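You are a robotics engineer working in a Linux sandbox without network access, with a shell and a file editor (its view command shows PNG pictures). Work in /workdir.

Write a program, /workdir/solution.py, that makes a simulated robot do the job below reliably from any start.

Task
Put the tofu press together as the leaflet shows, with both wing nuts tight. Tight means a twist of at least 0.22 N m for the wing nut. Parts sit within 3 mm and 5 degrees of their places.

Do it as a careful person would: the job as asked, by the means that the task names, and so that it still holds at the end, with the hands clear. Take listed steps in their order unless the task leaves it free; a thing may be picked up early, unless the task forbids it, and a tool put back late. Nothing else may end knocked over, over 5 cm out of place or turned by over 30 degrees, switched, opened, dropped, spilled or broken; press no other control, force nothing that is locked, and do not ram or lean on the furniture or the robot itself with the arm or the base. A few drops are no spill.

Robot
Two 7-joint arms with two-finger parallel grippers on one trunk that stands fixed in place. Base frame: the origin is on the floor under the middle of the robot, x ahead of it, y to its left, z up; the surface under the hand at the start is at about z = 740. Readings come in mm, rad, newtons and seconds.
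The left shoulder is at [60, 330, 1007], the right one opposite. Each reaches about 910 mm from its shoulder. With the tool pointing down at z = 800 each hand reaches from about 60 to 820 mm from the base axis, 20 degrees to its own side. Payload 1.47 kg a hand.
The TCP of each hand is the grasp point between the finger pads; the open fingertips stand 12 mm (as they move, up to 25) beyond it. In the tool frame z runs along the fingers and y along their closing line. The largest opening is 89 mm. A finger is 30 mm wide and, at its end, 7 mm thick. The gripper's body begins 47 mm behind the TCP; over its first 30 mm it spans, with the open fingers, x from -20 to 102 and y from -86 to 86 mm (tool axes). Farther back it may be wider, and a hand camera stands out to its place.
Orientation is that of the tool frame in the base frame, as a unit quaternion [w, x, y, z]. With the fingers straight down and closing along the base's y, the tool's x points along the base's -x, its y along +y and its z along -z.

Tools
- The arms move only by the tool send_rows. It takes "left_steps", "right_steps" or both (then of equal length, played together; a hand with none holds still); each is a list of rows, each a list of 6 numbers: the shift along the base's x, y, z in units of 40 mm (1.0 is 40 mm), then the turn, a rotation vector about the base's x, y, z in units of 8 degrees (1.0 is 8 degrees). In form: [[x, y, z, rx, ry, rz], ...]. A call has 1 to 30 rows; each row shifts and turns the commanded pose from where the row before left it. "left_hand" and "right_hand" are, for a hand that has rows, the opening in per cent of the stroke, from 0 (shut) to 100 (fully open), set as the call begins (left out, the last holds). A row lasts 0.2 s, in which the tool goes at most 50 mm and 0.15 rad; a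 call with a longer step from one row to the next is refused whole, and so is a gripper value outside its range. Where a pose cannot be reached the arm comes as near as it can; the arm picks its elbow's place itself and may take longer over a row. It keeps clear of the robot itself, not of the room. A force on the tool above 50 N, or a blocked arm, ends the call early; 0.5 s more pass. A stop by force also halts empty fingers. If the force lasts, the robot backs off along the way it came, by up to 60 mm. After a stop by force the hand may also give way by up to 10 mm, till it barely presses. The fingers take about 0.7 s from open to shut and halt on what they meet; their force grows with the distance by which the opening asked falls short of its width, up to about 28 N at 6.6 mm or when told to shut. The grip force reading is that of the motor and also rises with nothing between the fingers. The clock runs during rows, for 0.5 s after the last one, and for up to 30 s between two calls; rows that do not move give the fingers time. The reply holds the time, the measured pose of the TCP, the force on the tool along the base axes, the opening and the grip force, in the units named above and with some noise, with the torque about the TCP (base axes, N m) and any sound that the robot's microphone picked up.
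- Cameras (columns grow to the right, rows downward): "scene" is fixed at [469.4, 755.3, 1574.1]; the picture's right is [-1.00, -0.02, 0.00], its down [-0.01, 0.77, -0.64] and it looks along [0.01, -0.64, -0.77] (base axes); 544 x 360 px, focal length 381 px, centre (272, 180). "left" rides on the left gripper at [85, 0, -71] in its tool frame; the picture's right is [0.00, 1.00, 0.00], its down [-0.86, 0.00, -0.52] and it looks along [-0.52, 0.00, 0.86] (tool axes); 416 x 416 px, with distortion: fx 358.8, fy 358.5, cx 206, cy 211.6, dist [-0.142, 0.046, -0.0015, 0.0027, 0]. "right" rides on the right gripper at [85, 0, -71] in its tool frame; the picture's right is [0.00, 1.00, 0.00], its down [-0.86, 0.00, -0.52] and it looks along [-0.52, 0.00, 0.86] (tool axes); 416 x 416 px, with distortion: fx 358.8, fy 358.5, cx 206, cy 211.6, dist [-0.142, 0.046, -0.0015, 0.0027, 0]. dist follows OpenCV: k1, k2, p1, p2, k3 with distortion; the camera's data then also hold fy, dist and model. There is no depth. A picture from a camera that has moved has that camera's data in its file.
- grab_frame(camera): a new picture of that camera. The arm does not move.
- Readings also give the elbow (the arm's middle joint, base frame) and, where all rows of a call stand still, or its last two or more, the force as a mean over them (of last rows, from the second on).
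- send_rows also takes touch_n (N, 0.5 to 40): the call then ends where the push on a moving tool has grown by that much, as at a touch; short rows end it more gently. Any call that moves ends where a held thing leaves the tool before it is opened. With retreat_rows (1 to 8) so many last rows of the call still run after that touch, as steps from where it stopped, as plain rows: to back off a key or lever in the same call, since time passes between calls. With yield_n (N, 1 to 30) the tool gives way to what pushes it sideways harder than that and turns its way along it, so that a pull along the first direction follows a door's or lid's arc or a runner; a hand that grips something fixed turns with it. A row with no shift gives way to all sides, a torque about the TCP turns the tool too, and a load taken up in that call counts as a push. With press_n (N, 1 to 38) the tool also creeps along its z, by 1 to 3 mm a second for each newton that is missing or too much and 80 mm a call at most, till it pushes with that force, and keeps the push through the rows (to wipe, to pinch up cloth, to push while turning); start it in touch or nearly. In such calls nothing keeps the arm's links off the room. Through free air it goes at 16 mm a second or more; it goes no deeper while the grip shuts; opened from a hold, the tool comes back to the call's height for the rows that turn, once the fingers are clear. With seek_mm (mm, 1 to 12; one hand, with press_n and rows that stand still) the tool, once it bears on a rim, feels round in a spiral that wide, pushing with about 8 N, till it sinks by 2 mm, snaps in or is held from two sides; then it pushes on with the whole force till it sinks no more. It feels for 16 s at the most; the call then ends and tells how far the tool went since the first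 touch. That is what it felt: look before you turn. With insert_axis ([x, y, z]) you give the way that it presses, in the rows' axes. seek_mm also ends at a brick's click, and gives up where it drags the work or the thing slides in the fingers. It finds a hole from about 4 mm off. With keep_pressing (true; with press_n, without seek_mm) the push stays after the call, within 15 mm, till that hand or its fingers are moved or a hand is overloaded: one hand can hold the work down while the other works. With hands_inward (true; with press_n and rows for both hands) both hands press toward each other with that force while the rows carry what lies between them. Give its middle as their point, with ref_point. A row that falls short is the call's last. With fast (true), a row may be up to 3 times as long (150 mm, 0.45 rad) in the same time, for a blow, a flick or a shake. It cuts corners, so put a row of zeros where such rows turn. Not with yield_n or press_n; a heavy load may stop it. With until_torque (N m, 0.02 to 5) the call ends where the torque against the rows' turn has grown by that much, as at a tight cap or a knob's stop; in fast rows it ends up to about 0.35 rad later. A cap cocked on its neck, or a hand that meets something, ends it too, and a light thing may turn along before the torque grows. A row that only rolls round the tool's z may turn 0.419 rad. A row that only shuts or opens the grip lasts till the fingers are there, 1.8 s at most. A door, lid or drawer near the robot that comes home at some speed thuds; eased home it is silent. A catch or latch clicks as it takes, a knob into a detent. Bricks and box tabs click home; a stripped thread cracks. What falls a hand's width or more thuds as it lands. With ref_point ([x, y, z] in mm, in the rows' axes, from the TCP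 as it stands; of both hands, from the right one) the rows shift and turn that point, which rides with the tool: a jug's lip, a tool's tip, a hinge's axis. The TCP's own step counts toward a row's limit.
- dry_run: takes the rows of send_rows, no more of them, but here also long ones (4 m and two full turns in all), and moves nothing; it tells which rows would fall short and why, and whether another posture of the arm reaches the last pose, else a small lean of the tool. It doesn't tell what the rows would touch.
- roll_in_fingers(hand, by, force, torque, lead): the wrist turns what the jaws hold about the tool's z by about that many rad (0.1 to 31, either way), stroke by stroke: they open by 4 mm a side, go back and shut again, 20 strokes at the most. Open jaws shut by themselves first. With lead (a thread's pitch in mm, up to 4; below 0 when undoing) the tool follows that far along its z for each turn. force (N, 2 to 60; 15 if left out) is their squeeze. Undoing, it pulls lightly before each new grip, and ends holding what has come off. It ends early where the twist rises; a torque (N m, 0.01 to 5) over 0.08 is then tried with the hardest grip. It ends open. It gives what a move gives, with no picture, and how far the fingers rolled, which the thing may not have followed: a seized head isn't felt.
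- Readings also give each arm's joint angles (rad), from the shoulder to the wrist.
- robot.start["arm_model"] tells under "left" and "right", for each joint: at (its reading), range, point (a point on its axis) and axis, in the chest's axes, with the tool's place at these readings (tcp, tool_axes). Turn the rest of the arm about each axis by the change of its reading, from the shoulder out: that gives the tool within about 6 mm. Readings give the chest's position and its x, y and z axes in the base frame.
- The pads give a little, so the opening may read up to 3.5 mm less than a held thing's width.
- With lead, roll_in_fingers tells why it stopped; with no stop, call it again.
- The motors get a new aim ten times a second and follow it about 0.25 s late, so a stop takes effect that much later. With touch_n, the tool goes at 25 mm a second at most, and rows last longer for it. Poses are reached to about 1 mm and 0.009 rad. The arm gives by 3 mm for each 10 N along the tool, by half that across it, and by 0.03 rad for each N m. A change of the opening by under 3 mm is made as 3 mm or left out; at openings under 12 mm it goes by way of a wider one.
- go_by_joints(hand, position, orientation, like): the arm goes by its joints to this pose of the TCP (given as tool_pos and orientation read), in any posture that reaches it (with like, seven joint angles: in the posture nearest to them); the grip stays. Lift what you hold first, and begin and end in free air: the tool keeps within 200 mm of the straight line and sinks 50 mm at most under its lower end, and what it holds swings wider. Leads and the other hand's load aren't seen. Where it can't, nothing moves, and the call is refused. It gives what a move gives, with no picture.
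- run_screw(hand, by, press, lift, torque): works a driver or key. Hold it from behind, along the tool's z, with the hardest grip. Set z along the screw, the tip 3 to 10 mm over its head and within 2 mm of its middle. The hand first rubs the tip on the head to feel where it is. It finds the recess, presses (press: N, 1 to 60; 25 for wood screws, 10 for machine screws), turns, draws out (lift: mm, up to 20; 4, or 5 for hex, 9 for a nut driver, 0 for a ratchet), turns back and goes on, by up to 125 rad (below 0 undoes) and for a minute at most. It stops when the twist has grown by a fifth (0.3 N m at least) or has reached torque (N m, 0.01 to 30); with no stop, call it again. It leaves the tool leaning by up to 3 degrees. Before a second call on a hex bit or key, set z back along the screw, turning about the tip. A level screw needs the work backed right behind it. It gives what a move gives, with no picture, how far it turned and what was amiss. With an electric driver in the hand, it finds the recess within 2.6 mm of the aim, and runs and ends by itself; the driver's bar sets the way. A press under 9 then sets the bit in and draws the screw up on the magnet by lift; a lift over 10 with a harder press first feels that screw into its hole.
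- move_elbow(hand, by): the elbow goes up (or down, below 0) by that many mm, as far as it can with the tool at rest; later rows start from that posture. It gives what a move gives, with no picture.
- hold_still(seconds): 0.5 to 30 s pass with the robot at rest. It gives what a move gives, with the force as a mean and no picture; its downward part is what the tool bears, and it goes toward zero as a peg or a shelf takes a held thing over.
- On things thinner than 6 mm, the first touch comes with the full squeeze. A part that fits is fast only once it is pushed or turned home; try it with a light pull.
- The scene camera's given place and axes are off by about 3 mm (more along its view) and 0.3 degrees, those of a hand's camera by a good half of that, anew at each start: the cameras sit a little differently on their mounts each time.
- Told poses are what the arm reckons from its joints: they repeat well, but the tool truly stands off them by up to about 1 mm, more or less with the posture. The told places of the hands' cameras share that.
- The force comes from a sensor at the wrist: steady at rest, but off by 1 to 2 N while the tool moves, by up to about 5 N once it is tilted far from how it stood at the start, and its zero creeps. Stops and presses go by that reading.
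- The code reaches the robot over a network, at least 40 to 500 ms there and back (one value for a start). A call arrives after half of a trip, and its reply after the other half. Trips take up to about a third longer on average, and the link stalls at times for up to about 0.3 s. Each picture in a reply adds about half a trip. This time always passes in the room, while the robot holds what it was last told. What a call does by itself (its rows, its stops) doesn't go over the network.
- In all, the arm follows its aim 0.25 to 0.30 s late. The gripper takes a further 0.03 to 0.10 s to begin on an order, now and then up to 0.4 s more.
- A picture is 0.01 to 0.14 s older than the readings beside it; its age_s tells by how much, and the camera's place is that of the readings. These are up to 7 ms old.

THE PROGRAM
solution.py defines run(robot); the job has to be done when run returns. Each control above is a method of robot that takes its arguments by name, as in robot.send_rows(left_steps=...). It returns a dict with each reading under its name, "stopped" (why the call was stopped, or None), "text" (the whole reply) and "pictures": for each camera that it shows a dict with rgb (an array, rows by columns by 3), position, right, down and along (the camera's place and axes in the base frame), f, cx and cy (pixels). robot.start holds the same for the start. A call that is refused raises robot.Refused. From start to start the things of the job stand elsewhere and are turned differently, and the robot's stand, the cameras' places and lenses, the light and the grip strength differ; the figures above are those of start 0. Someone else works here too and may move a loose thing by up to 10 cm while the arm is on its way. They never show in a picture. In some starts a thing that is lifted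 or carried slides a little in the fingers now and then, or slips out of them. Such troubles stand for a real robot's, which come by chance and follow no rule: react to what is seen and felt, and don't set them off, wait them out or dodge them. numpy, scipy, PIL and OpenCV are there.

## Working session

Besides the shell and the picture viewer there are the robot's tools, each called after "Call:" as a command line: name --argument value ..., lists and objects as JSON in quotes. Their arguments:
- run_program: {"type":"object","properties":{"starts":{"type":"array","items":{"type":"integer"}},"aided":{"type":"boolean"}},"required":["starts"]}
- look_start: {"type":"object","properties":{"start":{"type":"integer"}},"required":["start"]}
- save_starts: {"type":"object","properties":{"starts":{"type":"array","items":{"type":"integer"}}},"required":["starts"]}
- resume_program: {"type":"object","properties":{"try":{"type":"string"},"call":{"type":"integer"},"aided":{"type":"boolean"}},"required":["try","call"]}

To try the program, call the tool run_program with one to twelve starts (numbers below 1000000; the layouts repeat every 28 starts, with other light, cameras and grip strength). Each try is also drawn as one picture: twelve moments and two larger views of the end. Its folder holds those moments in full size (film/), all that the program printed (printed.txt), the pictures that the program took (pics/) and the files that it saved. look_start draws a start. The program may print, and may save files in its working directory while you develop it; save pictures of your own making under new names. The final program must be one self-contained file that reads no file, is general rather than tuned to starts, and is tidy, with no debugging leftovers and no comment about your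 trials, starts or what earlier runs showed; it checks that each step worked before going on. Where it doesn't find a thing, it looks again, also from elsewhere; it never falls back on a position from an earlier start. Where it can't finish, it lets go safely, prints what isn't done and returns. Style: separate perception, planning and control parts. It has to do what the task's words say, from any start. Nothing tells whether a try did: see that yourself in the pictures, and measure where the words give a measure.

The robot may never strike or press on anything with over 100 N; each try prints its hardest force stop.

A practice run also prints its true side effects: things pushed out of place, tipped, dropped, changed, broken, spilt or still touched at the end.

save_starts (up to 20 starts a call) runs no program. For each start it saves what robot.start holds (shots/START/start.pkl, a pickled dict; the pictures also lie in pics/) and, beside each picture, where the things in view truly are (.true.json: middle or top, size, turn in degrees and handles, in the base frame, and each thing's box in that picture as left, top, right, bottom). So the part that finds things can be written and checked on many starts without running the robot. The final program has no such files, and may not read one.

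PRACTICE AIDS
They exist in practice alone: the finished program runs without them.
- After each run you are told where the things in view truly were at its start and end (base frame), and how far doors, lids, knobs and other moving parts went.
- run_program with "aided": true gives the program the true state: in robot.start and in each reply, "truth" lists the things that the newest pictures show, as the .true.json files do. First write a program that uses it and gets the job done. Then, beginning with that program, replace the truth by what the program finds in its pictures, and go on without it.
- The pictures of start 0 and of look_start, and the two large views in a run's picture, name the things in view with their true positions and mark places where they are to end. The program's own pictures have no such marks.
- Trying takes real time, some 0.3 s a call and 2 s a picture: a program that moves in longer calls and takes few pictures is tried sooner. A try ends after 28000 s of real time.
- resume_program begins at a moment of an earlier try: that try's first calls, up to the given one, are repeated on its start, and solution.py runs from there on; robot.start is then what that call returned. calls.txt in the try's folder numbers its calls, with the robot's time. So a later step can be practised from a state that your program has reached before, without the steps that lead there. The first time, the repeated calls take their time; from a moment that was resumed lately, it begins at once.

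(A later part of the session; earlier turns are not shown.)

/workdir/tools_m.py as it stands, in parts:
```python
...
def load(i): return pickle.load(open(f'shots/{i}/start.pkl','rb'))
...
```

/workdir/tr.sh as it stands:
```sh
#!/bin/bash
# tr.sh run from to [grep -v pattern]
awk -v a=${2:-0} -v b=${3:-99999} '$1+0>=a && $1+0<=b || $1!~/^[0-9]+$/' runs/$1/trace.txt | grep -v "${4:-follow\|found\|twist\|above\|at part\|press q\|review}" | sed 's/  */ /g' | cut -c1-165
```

View /workdir/runs/033_start188/film.png

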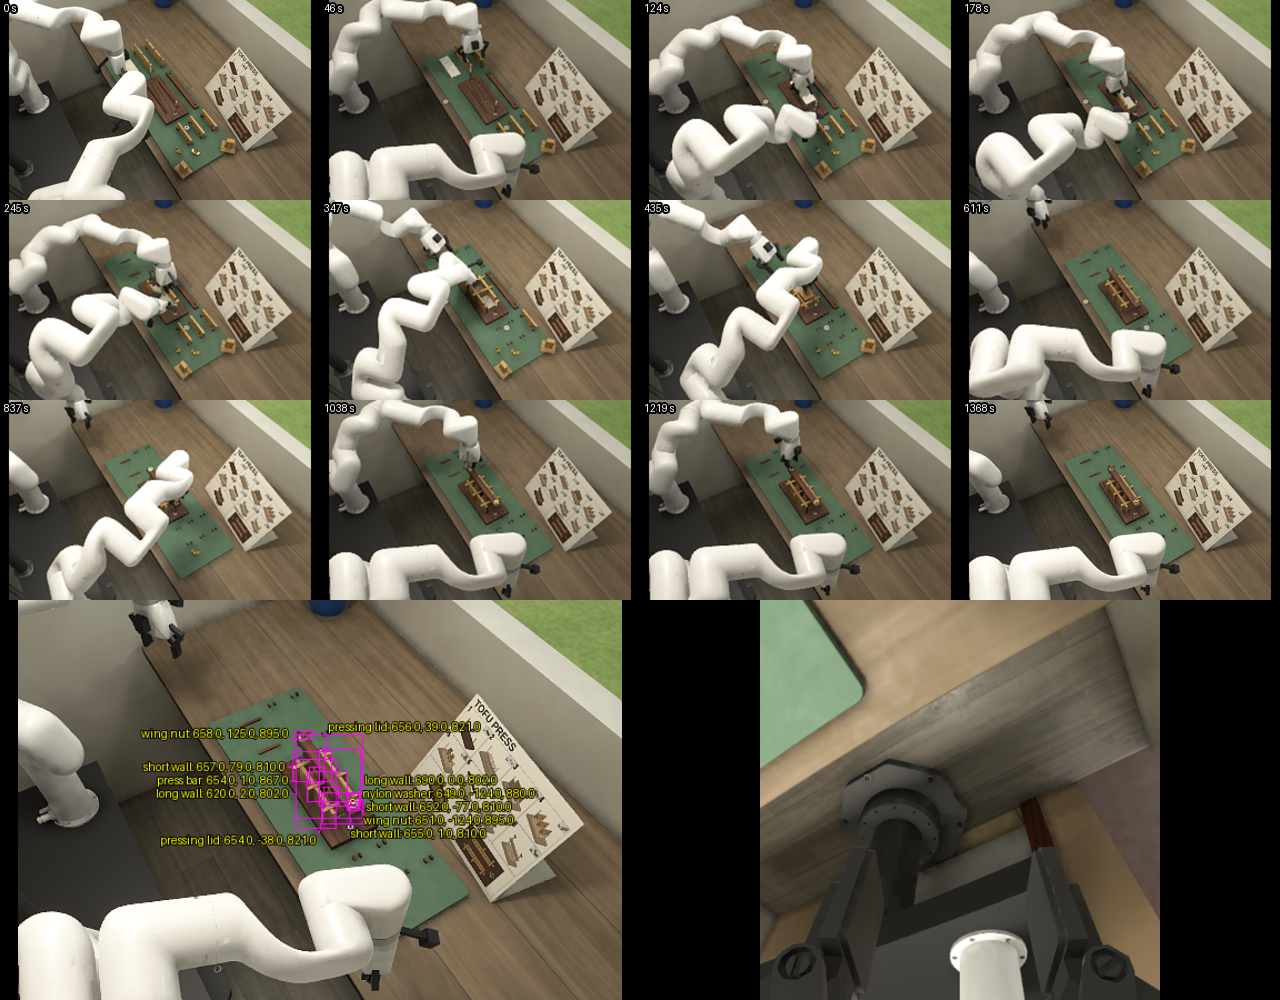

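Call:
run_program --starts '[128,137,138]'

```text
start 128: the program ran to its end; ended at 1315 s after 616 calls; force stops 0; side effects: tp nut0 on the floor; picture: runs/034_start128/film.png
truly, at the start (base frame, mm): drain plate middle [505.0, 395.0, 765.0], turned -90.0 degrees; long wall middle [595.0, 395.0, 788.0], turned -90.0 degrees; long wall middle [675.0, 395.0, 788.0], turned -90.0 degrees; short wall middle [525.0, -145.0, 780.0], turned -90.0 degrees; short wall middle [600.0, -145.0, 780.0], turned -90.0 degrees; short wall middle [676.0, -137.0, 780.0], turned -90.0 degrees; pressing lid middle [366.0, -43.0, 785.0], turned -88.0 degrees; pressing lid middle [462.0, -273.0, 791.0], turned -98.0 degrees; press bar middle [774.0, -100.0, 749.0], turned -110.0 degrees; nylon washer middle [723.0, 103.0, 744.0], turned -27.0 degrees; nylon washer middle [413.0, 336.0, 758.0], turned -29.0 degrees; wing nut middle [382.0, -191.0, 750.0], turned 108.0 degrees; wing nut middle [455.0, -200.0, 765.0], turned -90.0 degrees; press base middle [550.0, 100.0, 823.0], turned -90.0 degrees; tofu press board middle [550.0, 100.0, 753.0], turned -90.0 degrees
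truly, at the end (base frame, mm): long wall middle [515.0, 100.0, 802.0], turned -90.0 degrees; long wall middle [585.0, 100.0, 802.0], turned -90.0 degrees; short wall middle [550.0, 100.0, 810.0], turned 0.0 degrees; short wall middle [551.0, 22.0, 810.0], turned -180.0 degrees; short wall middle [550.0, 178.0, 810.0], turned -180.0 degrees; pressing lid middle [550.0, 139.0, 821.0], turned -90.0 degrees; pressing lid middle [551.0, 61.0, 821.0], turned -89.0 degrees; press bar middle [551.0, 100.0, 867.0], turned -90.0 degrees; wing nut middle [550.0, -25.0, 896.0], turned -29.0 degrees
Trying again: the wing nut has slipped out.
Giving up: no wing nut is to be seen.
Not done: a wing nut is not in place; the wing nuts are not tight.

start 137: the program ran to its end; ended at 1584 s after 708 calls; force stops 0; side effects: none; picture: runs/034_start137/film.png
truly, at the start (base frame, mm): drain plate middle [455.0, 245.0, 765.0], turned -90.0 degrees; long wall middle [545.0, 245.0, 788.0], turned -90.0 degrees; long wall middle [625.0, 245.0, 788.0], turned -90.0 degrees; short wall middle [475.0, -295.0, 780.0], turned -90.0 degrees; short wall middle [550.0, -295.0, 780.0], turned -90.0 degrees; short wall middle [625.0, -295.0, 780.0], turned -90.0 degrees; pressing lid middle [519.0, -403.0, 791.0], turned -161.0 degrees; pressing lid middle [396.0, -441.0, 791.0], turned -5.0 degrees; press bar middle [642.0, -77.0, 763.0], turned 85.0 degrees; nylon washer middle [382.0, 106.0, 758.0], turned -70.0 degrees; nylon washer middle [363.0, -195.0, 758.0], turned 84.0 degrees; wing nut middle [371.0, -278.0, 762.0], turned -52.0 degrees; wing nut middle [405.0, -350.0, 765.0], turned -90.0 degrees; press base middle [500.0, -50.0, 823.0], turned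 -90.0 degrees; tofu press board middle [500.0, -50.0, 753.0], turned -90.0 degrees
truly, at the end (base frame, mm): long wall middle [463.0, -51.0, 802.0], turned 91.0 degrees; long wall middle [533.0, -50.0, 802.0], turned 91.0 degrees; short wall middle [498.0, -51.0, 810.0], turned 1.0 degrees; short wall middle [499.0, -129.0, 810.0], turned -179.0 degrees; short wall middle [497.0, 27.0, 810.0], turned -179.0 degrees; pressing lid middle [499.0, -90.0, 821.0], turned -90.0 degrees; pressing lid middle [498.0, -12.0, 821.0], turned 90.0 degrees; press bar middle [498.0, -51.0, 867.0], turned 91.0 degrees; nylon washer middle [496.0, 74.0, 879.0], turned -22.0 degrees; nylon washer middle [498.0, -175.0, 880.0], turned -61.0 degrees; wing nut middle [497.0, 74.0, 894.0], turned -13.0 degrees; wing nut middle [500.0, -176.0, 895.0], turned 86.0 degrees; tofu press leaflet middle [799.0, -292.0, 873.0], turned -93.0 degrees
The press is together and tight.

start 138: the program ran to its end; ended at 1469 s after 745 calls; force stops 0; side effects: none; picture: runs/034_start138/film.png
truly, at the start (base frame, mm): drain plate middle [505.0, 345.0, 765.0], turned -90.0 degrees; long wall middle [595.0, 345.0, 788.0], turned -90.0 degrees; long wall middle [675.0, 345.0, 788.0], turned -90.0 degrees; short wall middle [525.0, -195.0, 780.0], turned -90.0 degrees; short wall middle [600.0, -195.0, 780.0], turned -90.0 degrees; short wall middle [675.0, -195.0, 780.0], turned -90.0 degrees; pressing lid middle [517.0, -368.0, 791.0], turned -156.0 degrees; pressing lid middle [643.0, -366.0, 791.0], turned 135.0 degrees; press bar middle [675.0, 50.0, 763.0], turned -90.0 degrees; nylon washer middle [438.0, -69.0, 758.0], turned -49.0 degrees; nylon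 washer middle [383.0, 61.0, 752.0], turned 104.0 degrees; wing nut middle [393.0, -154.0, 762.0], turned 70.0 degrees; wing nut middle [455.0, -250.0, 765.0], turned -90.0 degrees; press base middle [550.0, 50.0, 823.0], turned -90.0 degrees; tofu press board middle [550.0, 50.0, 753.0], turned -90.0 degrees
truly, at the end (base frame, mm): drain plate middle [551.0, 51.0, 780.0], turned 90.0 degrees; long wall middle [516.0, 51.0, 802.0], turned -90.0 degrees; long wall middle [586.0, 51.0, 802.0], turned -90.0 degrees; short wall middle [551.0, 51.0, 810.0], turned 0.0 degrees; short wall middle [551.0, 129.0, 810.0], turned 180.0 degrees; short wall middle [550.0, -27.0, 810.0], turned 180.0 degrees; pressing lid middle [551.0, 11.0, 821.0], turned -90.0 degrees; pressing lid middle [551.0, 90.0, 821.0], turned -90.0 degrees; press bar middle [550.0, 50.0, 867.0], turned 89.0 degrees; nylon washer middle [548.0, -74.0, 880.0], turned 121.0 degrees; nylon washer middle [551.0, 176.0, 879.0], turned -14.0 degrees; wing nut middle [551.0, 176.0, 894.0], turned -173.0 degrees; wing nut middle [549.0, -74.0, 895.0], turned 0.0 degrees
The press is together and tight.
```

```bash
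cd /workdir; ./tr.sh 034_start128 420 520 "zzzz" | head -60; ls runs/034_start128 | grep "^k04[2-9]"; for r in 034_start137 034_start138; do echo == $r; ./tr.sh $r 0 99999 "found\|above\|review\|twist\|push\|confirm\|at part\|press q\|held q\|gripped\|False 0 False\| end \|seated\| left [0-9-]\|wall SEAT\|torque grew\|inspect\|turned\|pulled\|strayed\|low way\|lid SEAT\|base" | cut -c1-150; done
```

```text
421 stroke 180 False 0 False (-0.60 -4.5 -0.10) 0.03 15.1
425 stroke 180.0 False 0 False (-2.8 -1.9 0.00) 0.03 15.1
429 stroke 131.7 False 0 False (-0.60 -3.5 -0.20) 0.03 15.1
431 wing nut DOWN left cost 72.3 [383.0 -190.3 751.2] tilt 73.7 lean 0.00 43.7 w 28.0 skew 0 firm False to [475.8 -110.5 767.3] 30.0
437 confirm [-0.7 -1.7 -1.1 -0.4 1.9 -1.4] q 0.62 p 0.71 n 170
439 at part [-0.8 -0.1 -1.5 0.4 0.4 0.3] False
440 gripped 12.0 28.0 (1.0 0.50 9.9)
441 TROUBLE the wing nut has slipped out
443 SOUND heard: thud
451 guess wing nut [383.0 -192.0 751.0] q 0.04 p -0.92 n 535
457 guess wing nut [384.0 -192.0 750.0] q 0.03 p -0.92 n 509
k0437_confirm.jpg
k0451_review.jpg
k0457_review.jpg
k0464_review.jpg
k0470_review.jpg
k0477_review.jpg
k0484_review.jpg
k0491_review.jpg
k0497_review.jpg
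== 034_start137
29 drain plate SEAT left cost 9.4 [454.1 245.4 764.1] tilt 0.37 lean 0.37 0.01 w 58 skew 0 firm True to [499.2 -50.2 779.0] 0.01
251 press bar SEAT right cost 5.6 [641.3 -77.0 762.1] tilt 0.46 lean 0.46 0.10 w 30 skew 0 firm True to [499.5 -50.8 866.3] 0.10
292 nylon washer SEAT right cost 10.7 [362.4 -195.8 757.1] tilt 0.03 lean 0.03 0.05 w 24.5 skew 0 firm True to [499.4 -176.2 879.1] 0.05
304 slid q 0.51 90 [1.9 0.2 0.5 -0.0 2.8 0.4]
307 slid q 0.52 91 [0.5 0.4 -0.4 -0.0 0.5 0.1]
317 nylon washer SEAT left cost 11.1 [381.4 105.3 757.2] tilt 0.04 lean 0.04 0.10 w 24.5 skew 0 firm True to [499.2 74.0 879.2] 0.10
363 wing nut SEAT right cost 4.8 [404.5 -350.9 764.2] tilt 0.15 lean 0.15 0.03 w 15.5 skew 0 firm True to [499.4 -174.9 894.4] 0.03
436 wing nut DOWN left cost 65.4 [371.7 -279.7 760.8] tilt 89.8 lean 1.6 59.8 w 41 skew 0 firm True to [424.1 -290.2 766.3] 30.0
466 guess wing nut [421.0 -289.0 766.0] q 0.32 p 0.15 n 549
474 wing nut SEAT right cost 5.9 [417.7 -286.6 764.3] tilt 0.05 lean 0.05 0.09 w 15.5 skew 0 firm True to [499.8 74.1 894.3] 0.09
649 stroke 119.4 True 30 False (-0.60 -0.60 -0.30) 0.13 15.1
668 stroke 2.0 True 30 False (-0.70 -0.60 -0.20) 0.20 15.1
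682 stroke 11.6 True 10 True (-0.60 0.50 0.20) 0.36 15.6
694 stroke 12.4 True 6 True (0.20 -0.70 0.00) 0.41 15.6
== 034_start138
30 drain plate SEAT left cost 8.1 [505.4 345.8 764.4] tilt 0.22 lean 0.22 0.04 w 58 skew 0 firm True to [550.3 50.9 779.3] 0.04
136 slid q 0.73 279 [-0.2 -0.1 5.8 -0.0 0.0 0.0]
249 press bar SEAT left cost 6.1 [675.2 50.9 762.6] tilt 0.48 lean 0.48 0.12 w 30 skew 0 firm True to [548.9 51.6 866.2] 0.12
262 slid q 0.85 307 [-1.4 -0.8 3.5 0.5 2.9 0.1]
292 nylon washer SEAT right cost 11.6 [437.0 -68.0 757.3] tilt 0.05 lean 0.05 0.05 w 24.5 skew 0 firm True to [551.2 -73.5 879.3] 0.05
304 slid q 0.44 90 [-0.6 0.3 -0.5 0.0 1.7 -0.0]
307 slid q 0.50 90 [0.4 0.3 -0.2 0.0 1.5 -0.1]
313 nylon washer SEAT right cost 24.7 [381.6 61.5 751.3] tilt 50.6 lean 32.6 18.0 w 24.5 skew 0 firm True to [548.7 176.0 879.6] 0.04
329 slid q 0.55 95 [0.7 -0.1 -0.9 0.5 -5.6 4.3]
354 wing nut SEAT right cost 5.6 [454.3 -249.3 764.4] tilt 0.04 lean 0.04 0.10 w 15.5 skew 0 firm True to [549.2 -73.6 894.4] 0.10
428 wing nut DOWN right cost 74.9 [393.3 -151.5 761.0] tilt 90.1 lean 1.6 60.1 w 41 skew 0 firm True to [476.0 350.9 766.5] 30.0
458 guess wing nut [475.0 349.0 766.0] q 0.47 p 0.36 n 555
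465 wing nut SEAT left cost 5.4 [474.4 348.9 764.3] tilt 0.07 lean 0.07 0.06 w 15.5 skew 0 firm True to [549.0 176.5 894.2] 0.06
607 stroke 22.4 True 30 False (-0.80 -0.30 -0.30) 0.22 15.2
631 stroke 93.8 True 30 False (0.10 -0.70 0.00) 0.16 15.2
650 stroke 13.6 True 30 False (0.70 -0.60 -0.30) 0.20 15.2
668 stroke 0.97 True 30 False (0.80 -0.60 -0.40) 0.22 15.2
683 stroke 12.1 True 4 True (-1.4 -0.50 0.10) 0.35 15.2
708 stroke 12.4 True 30 False (0.40 -0.50 -0.20) 0.28 15.2
720 stroke 0.46 True 18 True (-1.1 -1.1 1.0) 0.36 15.2
731 stroke 11.6 True 2 True (-0.60 -0.50 0.00) 0.49 15.2
```

View /workdir/runs/034_start128/film.png

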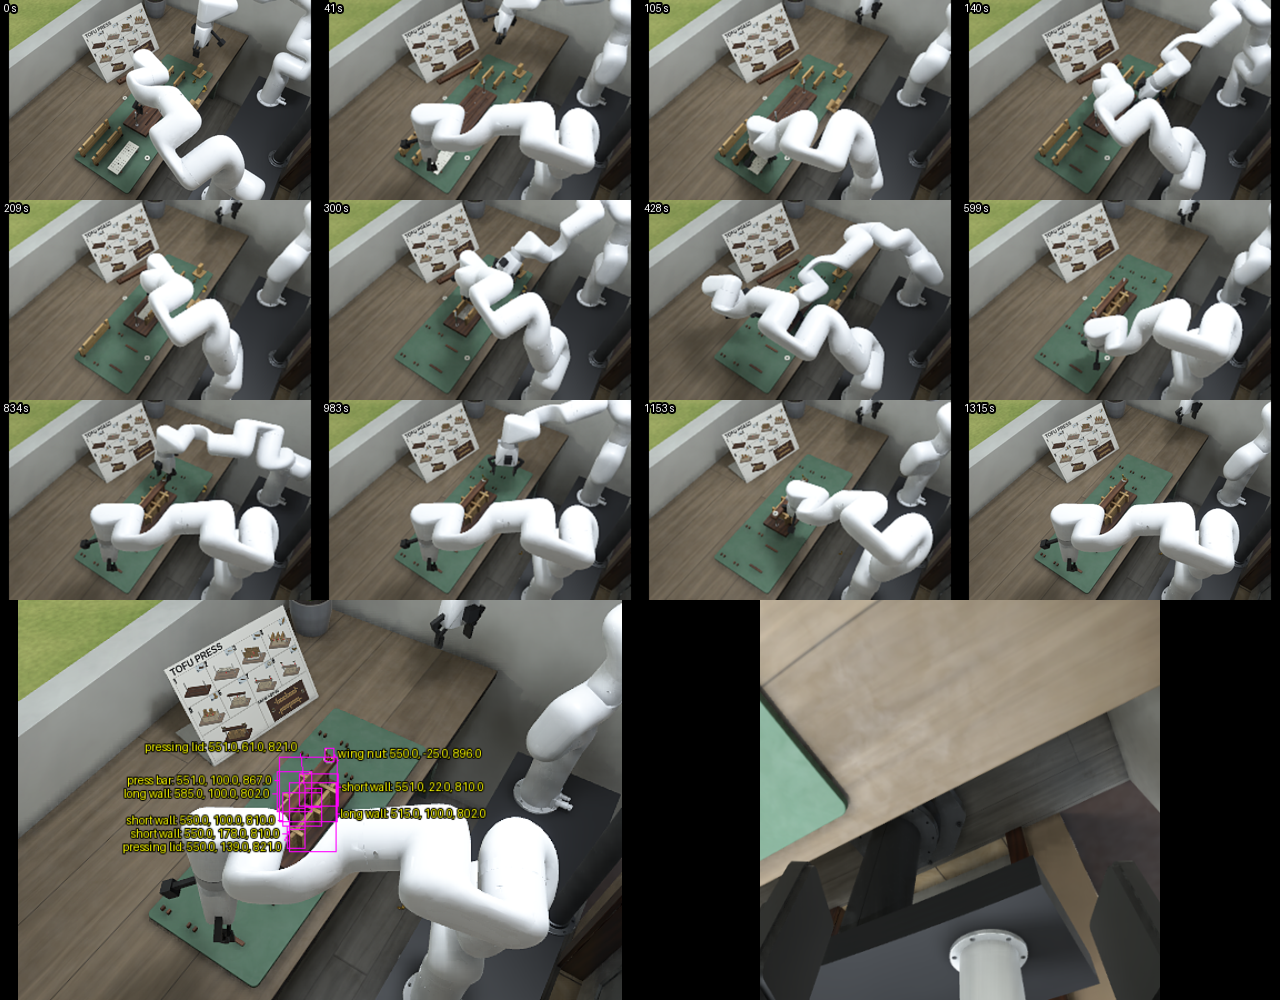

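View /workdir/runs/034_start128/k0437_confirm.jpg

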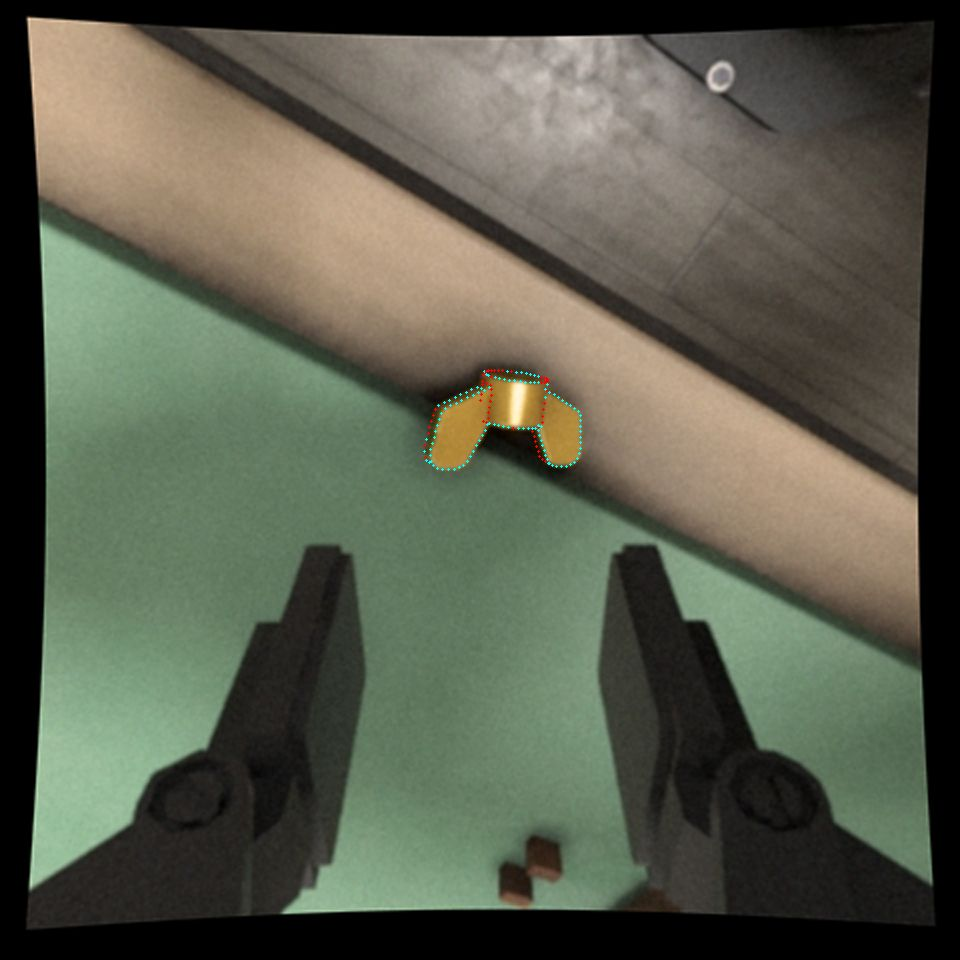

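```bash
cd /workdir && cat tools_m.py | head -40; cat tmp/s14.py; python - <<'E'
import json,glob
import numpy as np
for n in range(28):
    T={}
    for f in glob.glob(f'shots/{n}/pics/*.true.json'):
        d=json.load(open(f))
        for t in (d if isinstance(d,list) else d.get('things',d)):
            T[(t['name'],tuple(np.round(t.get('middle',t.get('top')))))]=t
    b=[k[1] for k in T if 'base' in k[0]][0]
    s=''
    for k,t in T.items():
        if ('nut' in k[0] and abs(k[1][2]-765)>0.6) or 'washer' in k[0]:
            s+=' %s(%d,%d,%d|%s)'%(k[0][-3:],k[1][0]-b[0],k[1][1]-b[1],k[1][2],round(t.get('turn',t.get('turn_deg',0))))
    print(n,b[:2],s)
E
```

```text
import pickle, json, numpy as np, cv2, glob, sys
def load(i): return pickle.load(open(f'shots/{i}/start.pkl','rb'))
def truth(i):
    T={}
    for c in ['scene','left','right']:
        for t in json.load(open(f'shots/{i}/pics/000_{c}.true.json'))['things']:
            T[(t['name'],tuple(t['centre']))]=t
    return list(T.values())
from t_plan import *
import t_plan; t_plan.V_=None
rng=np.random.default_rng(int(sys.argv[1]))
for n in map(int,sys.argv[2:]):
    TR=truth(n); b=np.array([t for t in TR if t['name']=='press base'][0]['centre'],float); b[2]=776
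    sc=Scene(); m=Mover(FR(load(n)),sc); sc.unexplored=[]
    sc.base=pose(b,turn(Z,90)); sc.mat=pose([b[0],b[1],754],turn(Z,90))
    for k,dx,dy in ((PLATE,-45,295),(LONG_WALL,45,295),(LONG_WALL,125,295),(SHORT_WALL,-25,-245),(SHORT_WALL,50,-245),(SHORT_WALL,125,-245)):
        sc.racks.append((rack_shape(k),pose([b[0]+dx,b[1]+dy,{PLATE:765,LONG_WALL:788,SHORT_WALL:780}[k]],turn(Z,90))))
    for s in SEATS[:-2]:
        p=Part(s.kind,sc.base@s.pose); p.seat=s; p.on_base=s.pose; sc.parts.append(p)
    for t in TR:
        if t['name']=='wing nut':
            c=np.array(t['centre'],float)
            if t['tilt']<5: T=pose(c,turn(Z,90))
            else:
                R=turn(Z,rng.uniform(0,360))@turn(Y,17)@turn(X,90); g=sc.ground()(c[None,:2])[0]
                T=pose([c[0],c[1],g-(NUT.shape.edge@R[2]).min()],R)
            sc.parts.append(Part(NUT,T))
    print('layout',n,b[:2],[p.pose[:2,3].round() for p in sc.loose(NUT)],flush=True)
    simulate(sc,m)AttributeError: 'NoneType' object has no attribute 'rint'

The above exception was the direct cause of the following exception:

Traceback (most recent call last):
  File "<stdin>", line 8, in <module>
TypeError: loop of ufunc does not support argument 0 of type NoneType which has no callable rint method
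```

```bash
cd /workdir && cat src/c_models.py
```

```text
TABLE_Z = 740.0                 # a first guess; the level is measured from the press base
MAT_HALF, MAT_THICKNESS = (420.0, 160.0), 14.0
BASE_THICKNESS, LEAFLET_HEIGHT = 22.0, 320.0
BASE_TOP = MAT_THICKNESS + BASE_THICKNESS
ROD_X, ROD_TOP = 125.0, 117.0   # from the middle of the base's top face
THREAD_PITCH, GROOVE_DEPTH = 1.25, 8.0
STROKE = 89.0
HALF_TURN = [np.eye(3), turn(Z, 180)]
ON_EDGE = pose(R=turn(X, 90))


class Kind:
    """A sort of part: its shape, the turns that leave it alike, and the ways it may lie."""

    def __init__(self, name, shape, ups, step, symmetry=HALF_TURN, is_round=False, perches=(0,)):
        self.name, self.shape, self.ups, self.step = name, shape, unit(ups), step
        self.symmetry, self.is_round, self.perches = symmetry, is_round, perches
        self.corners = shape.corners().reshape(-1, 3)
        self.radius = np.linalg.norm(self.corners, axis=1).max()
        self.small = self.radius < 30
        self.skin = shape.skin(min(9.0, self.radius / 3.5))

    def attitudes(self, askew=False):
        """Rotations that cover the ways in which such a part may lie: by itself or, askew, on other things."""
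        count, found = int(np.clip(self.radius * 0.7, 18, 90)) // 2 * 2, []
        rolled = [turn(axis, a) @ Z for axis in (X, Y)[:1 + (self.radius < 60)] for a in range(0, 181, 18)]
        for up in rolled if askew and not self.small else self.ups:
            alike = any(np.allclose(S @ up, up) for S in self.symmetry[1:])
            yaws = np.arange(count // 2 if alike else count) * 360 / count
            found += [turn(Z, a) @ swing(up, Z) for a in (yaws[:1] if alike and self.is_round else yaws)]
        return np.array(found)

    def nearest(self, T, like):
        """The pose that looks the same as T and is turned most like the other."""
        R = max((T[:3, :3] @ S for S in self.symmetry), key=lambda R: np.trace(R.T @ like[:3, :3]))
        if self.is_round:
            axis = R[:, 2] * np.sign(R[:, 2] @ like[:3, 2] + 1e-9)
            R = swing(like[:3, 2], axis) @ like[:3, :3]
        return pose(T[:3, 3], R)


def leaning(*tilts, count=4):
    """Directions that lean from z by these angles, all round half of the compass."""
    return [turn(Z, 180 * i / count) @ turn(Y, t) @ Z for t in tilts for i in range(count)]


def slab(shape, a, b, low, high):
    return shape.box([-a, -b, low], [a, b, high]).prism(rectangle(a, b), low, high)


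def wall_shape(length, height, notches, frame):
    a, h, floor = length / 2, height / 2, height / 2 - 27.3
    shape = Shape("light").box([-a, -h, -5], [a, floor, 5], frame)
    outline, end = [(-a, -h), (a, -h), (a, h)], a
    for x in notches:
        side = [(6.9, h), (5.55, h - 2.6), (5.55, floor)]
        outline += [(x + u, v) for u, v in side] + [(x - u, v) for u, v in side[::-1]]
        shape.box([x + 6, floor, -5], [end, h, 5], frame)
        end = x - 6
    return shape.box([-a, floor, -5], [end, h, 5], frame).prism(outline + [(-a, h)], -5, 5, frame)


def base_shape():
    shape = Shape("dark", 5).box([-150, -70, -BASE_THICKNESS], [150, 70, 0]).prism(rectangle(149.9, 69.9), -19, 0)
    for k in (-1, 1):
        shape.opening(rectangle(100.7, 5.6, (0, 35 * k)), 0)
        shape.box([k * ROD_X - 3.6, -3.6, 0], [k * ROD_X + 3.6, 3.6, ROD_TOP])
        shape.box([k * ROD_X - 7, -7, 0], [k * ROD_X + 7, 7, 6])
    return shape


def plate_shape():
    shape = slab(Shape("white", 4), 83, 29, -4, 4)
    return shape.bore(3.5, (39, 0), -4, 4).bore(3.5, (-39, 0), -4, 4)


def lid_shape():
    shape = slab(Shape("light", 2.5), 33, 29, -37, -25).box([-17.5, -10, -25], [17.5, 10, 37])
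    return shape.prism(rectangle(17.5, 9.8), -25, 36.6, knob=True)


def bar_shape():
    shape = slab(Shape("dark", 4), 144.9, 14.9, -9, 9)
    return shape.bore(4.75, (ROD_X, 0), -9, 9).bore(4.75, (-ROD_X, 0), -9, 9)


def washer_shape():
    return Shape("white", 2).rod(12.4, -4, 4).prism(circle(12.35, n=32), -3.85, 3.85).bore(4.8, (0, 0), -3.85, 3.85)


def nut_shape():
    shape = Shape("brass", 1.5).rod(7.5, -11, -0.2, n=4).prism(circle(7.6), -11, -0.2).bore(4.6, (0, 0), -11, -0.2)
    wing = [(7, -8.8), (19, -3), (21, 7), (20.3, 9.6), (18, 11), (13.5, 11), (11.5, 9.8), (7, 1)]
    for R in HALF_TURN:
        frame = pose(R=R) @ ON_EDGE
        shape.prism(wing, -1.75, 1.75, frame)
        shape.box([6, -4, -1.75], [19, 1, 1.75], frame).box([12, 0, -1.75], [20, 10.3, 1.75], frame)
    return shape


EITHER_FACE = HALF_TURN + [turn(X, 180), turn(Y, 180)]
BASE = Kind("press base", base_shape(), [Z], 12)
PLATE = Kind("drain plate", plate_shape(), [Z], 7, EITHER_FACE, perches=(7, 0))
LONG_WALL = Kind("long wall", wall_shape(200, 68, (78, 0, -78), ON_EDGE), [Z, Y], 6)
SHORT_WALL = Kind("short wall", wall_shape(114, 52, (35, -35), inv(ON_EDGE)), [Z, Y], 5)
LID = Kind("pressing lid", lid_shape(), [Z, *leaning(19), turn(X, 73) @ Z, turn(Y, 76) @ Z], 7)
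BAR = Kind("press bar", bar_shape(), [Z, Y, turn(X, 25) @ Z, turn(X, 60) @ Z], 7, EITHER_FACE)
WASHER = Kind("nylon washer", washer_shape(), [Z, *leaning(30, 55, 90, count=1)], 3, EITHER_FACE, is_round=True)
NUT = Kind("wing nut", nut_shape(), [Z, -Z, *leaning(30, 150), *leaning(60, 90, 120, count=6)], 3)
MAT = slab(Shape("mat", 12), *MAT_HALF, -MAT_THICKNESS, 0)
TABLE = Shape().box([-1500, -1500, -60], [1500, 1500, 0])


def rack_shape(kind):
    """The blocks or rails that hold a part of this kind at first, in the part's frame."""
    x, y, low, high = {PLATE: (60, 39, -11, -4), LONG_WALL: (70, 14, -34, -23), SHORT_WALL: (49, 14, -26, -15)}[kind]
    shape = Shape()
    for k in (-1, 1):
        for near, far in [(-y, y)] if kind is PLATE else [(5.5, y), (-y, -5.5)]:
            shape.box([k * x - 7, near, low], [k * x + 7, far, high])
    return shape


def fingertip(width):
    """How far the fingertips stand beyond the TCP at this opening."""
    return np.sqrt(55 ** 2 - (width / 2 - 9) ** 2) - 30


def finger_shape(width):
    shape, w, tip = Shape(), width / 2, fingertip(width)
    for k in (-1, 1):
        shape.box([-15.5, k * w, tip - 40], [15.5, k * (w + 7), tip])
        shape.box([-9, k * (w + 7), tip - 45], [9, k * (w + 14), tip - 9])
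        shape.box([-14, k * (0.8 * w + 3), tip - 72], [14, k * (w + 18), tip - 40])
        shape.box([-8, k * (w + 18), tip - 80], [8, k * (w + 34), tip - 47])
        shape.box([-8, k * (w + 34), tip - 88], [8, k * (0.8 * w + 53), tip - 59])
    return shape


def pad_outline(width):
    """The edges of the open fingers that their camera sees against the room."""
    shape, w, tip = Shape("black", 1.5), width / 2, fingertip(width)
    for k in (-1, 1):
        shape.line(np.array([11, k * w, tip - 1]), np.array([-10, k * w, tip - 1]), -k * Y, Z)
        shape.line(np.array([-14.5, k * w, tip - 6]), np.array([-14.5, k * w, tip - 26]), -k * Y, -X)
        for _ in range(4):
            shape.line(np.array([14.3, k * (w + 2.5), tip]), np.array([14.3, k * (w + 5.5), tip]), X, Z)
    return shape


def body_shape():
    shape = Shape().box([-22, -52, -75], [29, 52, -45]).box([-33, -52, -125], [36, 52, -75])
    shape.box([-39, -48, -185], [39, 48, -125]).box([-50, -50, -290], [50, 50, -185])
    shape.box([-57, -18, -119], [-33, 18, -81])
    return shape.box([74, -15, -98], [113, 15, -64]).box([36, -6, -126], [74, 6, -92])


def hand_shape(width):
    """The whole hand, its body with a margin."""
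    return finger_shape(width).add(body_shape(), grow=2.0)


class Seat:
    """Where a part belongs on the base, how far above that it meets its guides, and how far above it is safely in."""

    def __init__(self, kind, at, entry, inside, yaw=0):
        self.kind, self.pose, self.entry, self.inside = kind, pose(at, turn(Z, yaw)), entry, inside


SEATS = [Seat(PLATE, (0, 0, 4), 6.5, 2.2),
         *[Seat(LONG_WALL, (0, y, 26), 16, 2.2) for y in (35, -35)],
         *[Seat(SHORT_WALL, (x, 0, 34), 24.7, 3, 90) for x in (78, 0, -78)],
         *[Seat(LID, (x, 0, 45), 52, 4) for x in (39, -39)],
         Seat(BAR, (0, 0, 91), 35, 4),
         *[Seat(WASHER, (x, 0, 104), 17, 11) for x in (ROD_X, -ROD_X)],
         *[Seat(NUT, (x, 0, 119), 9, 8.3) for x in (ROD_X, -ROD_X)]]
```

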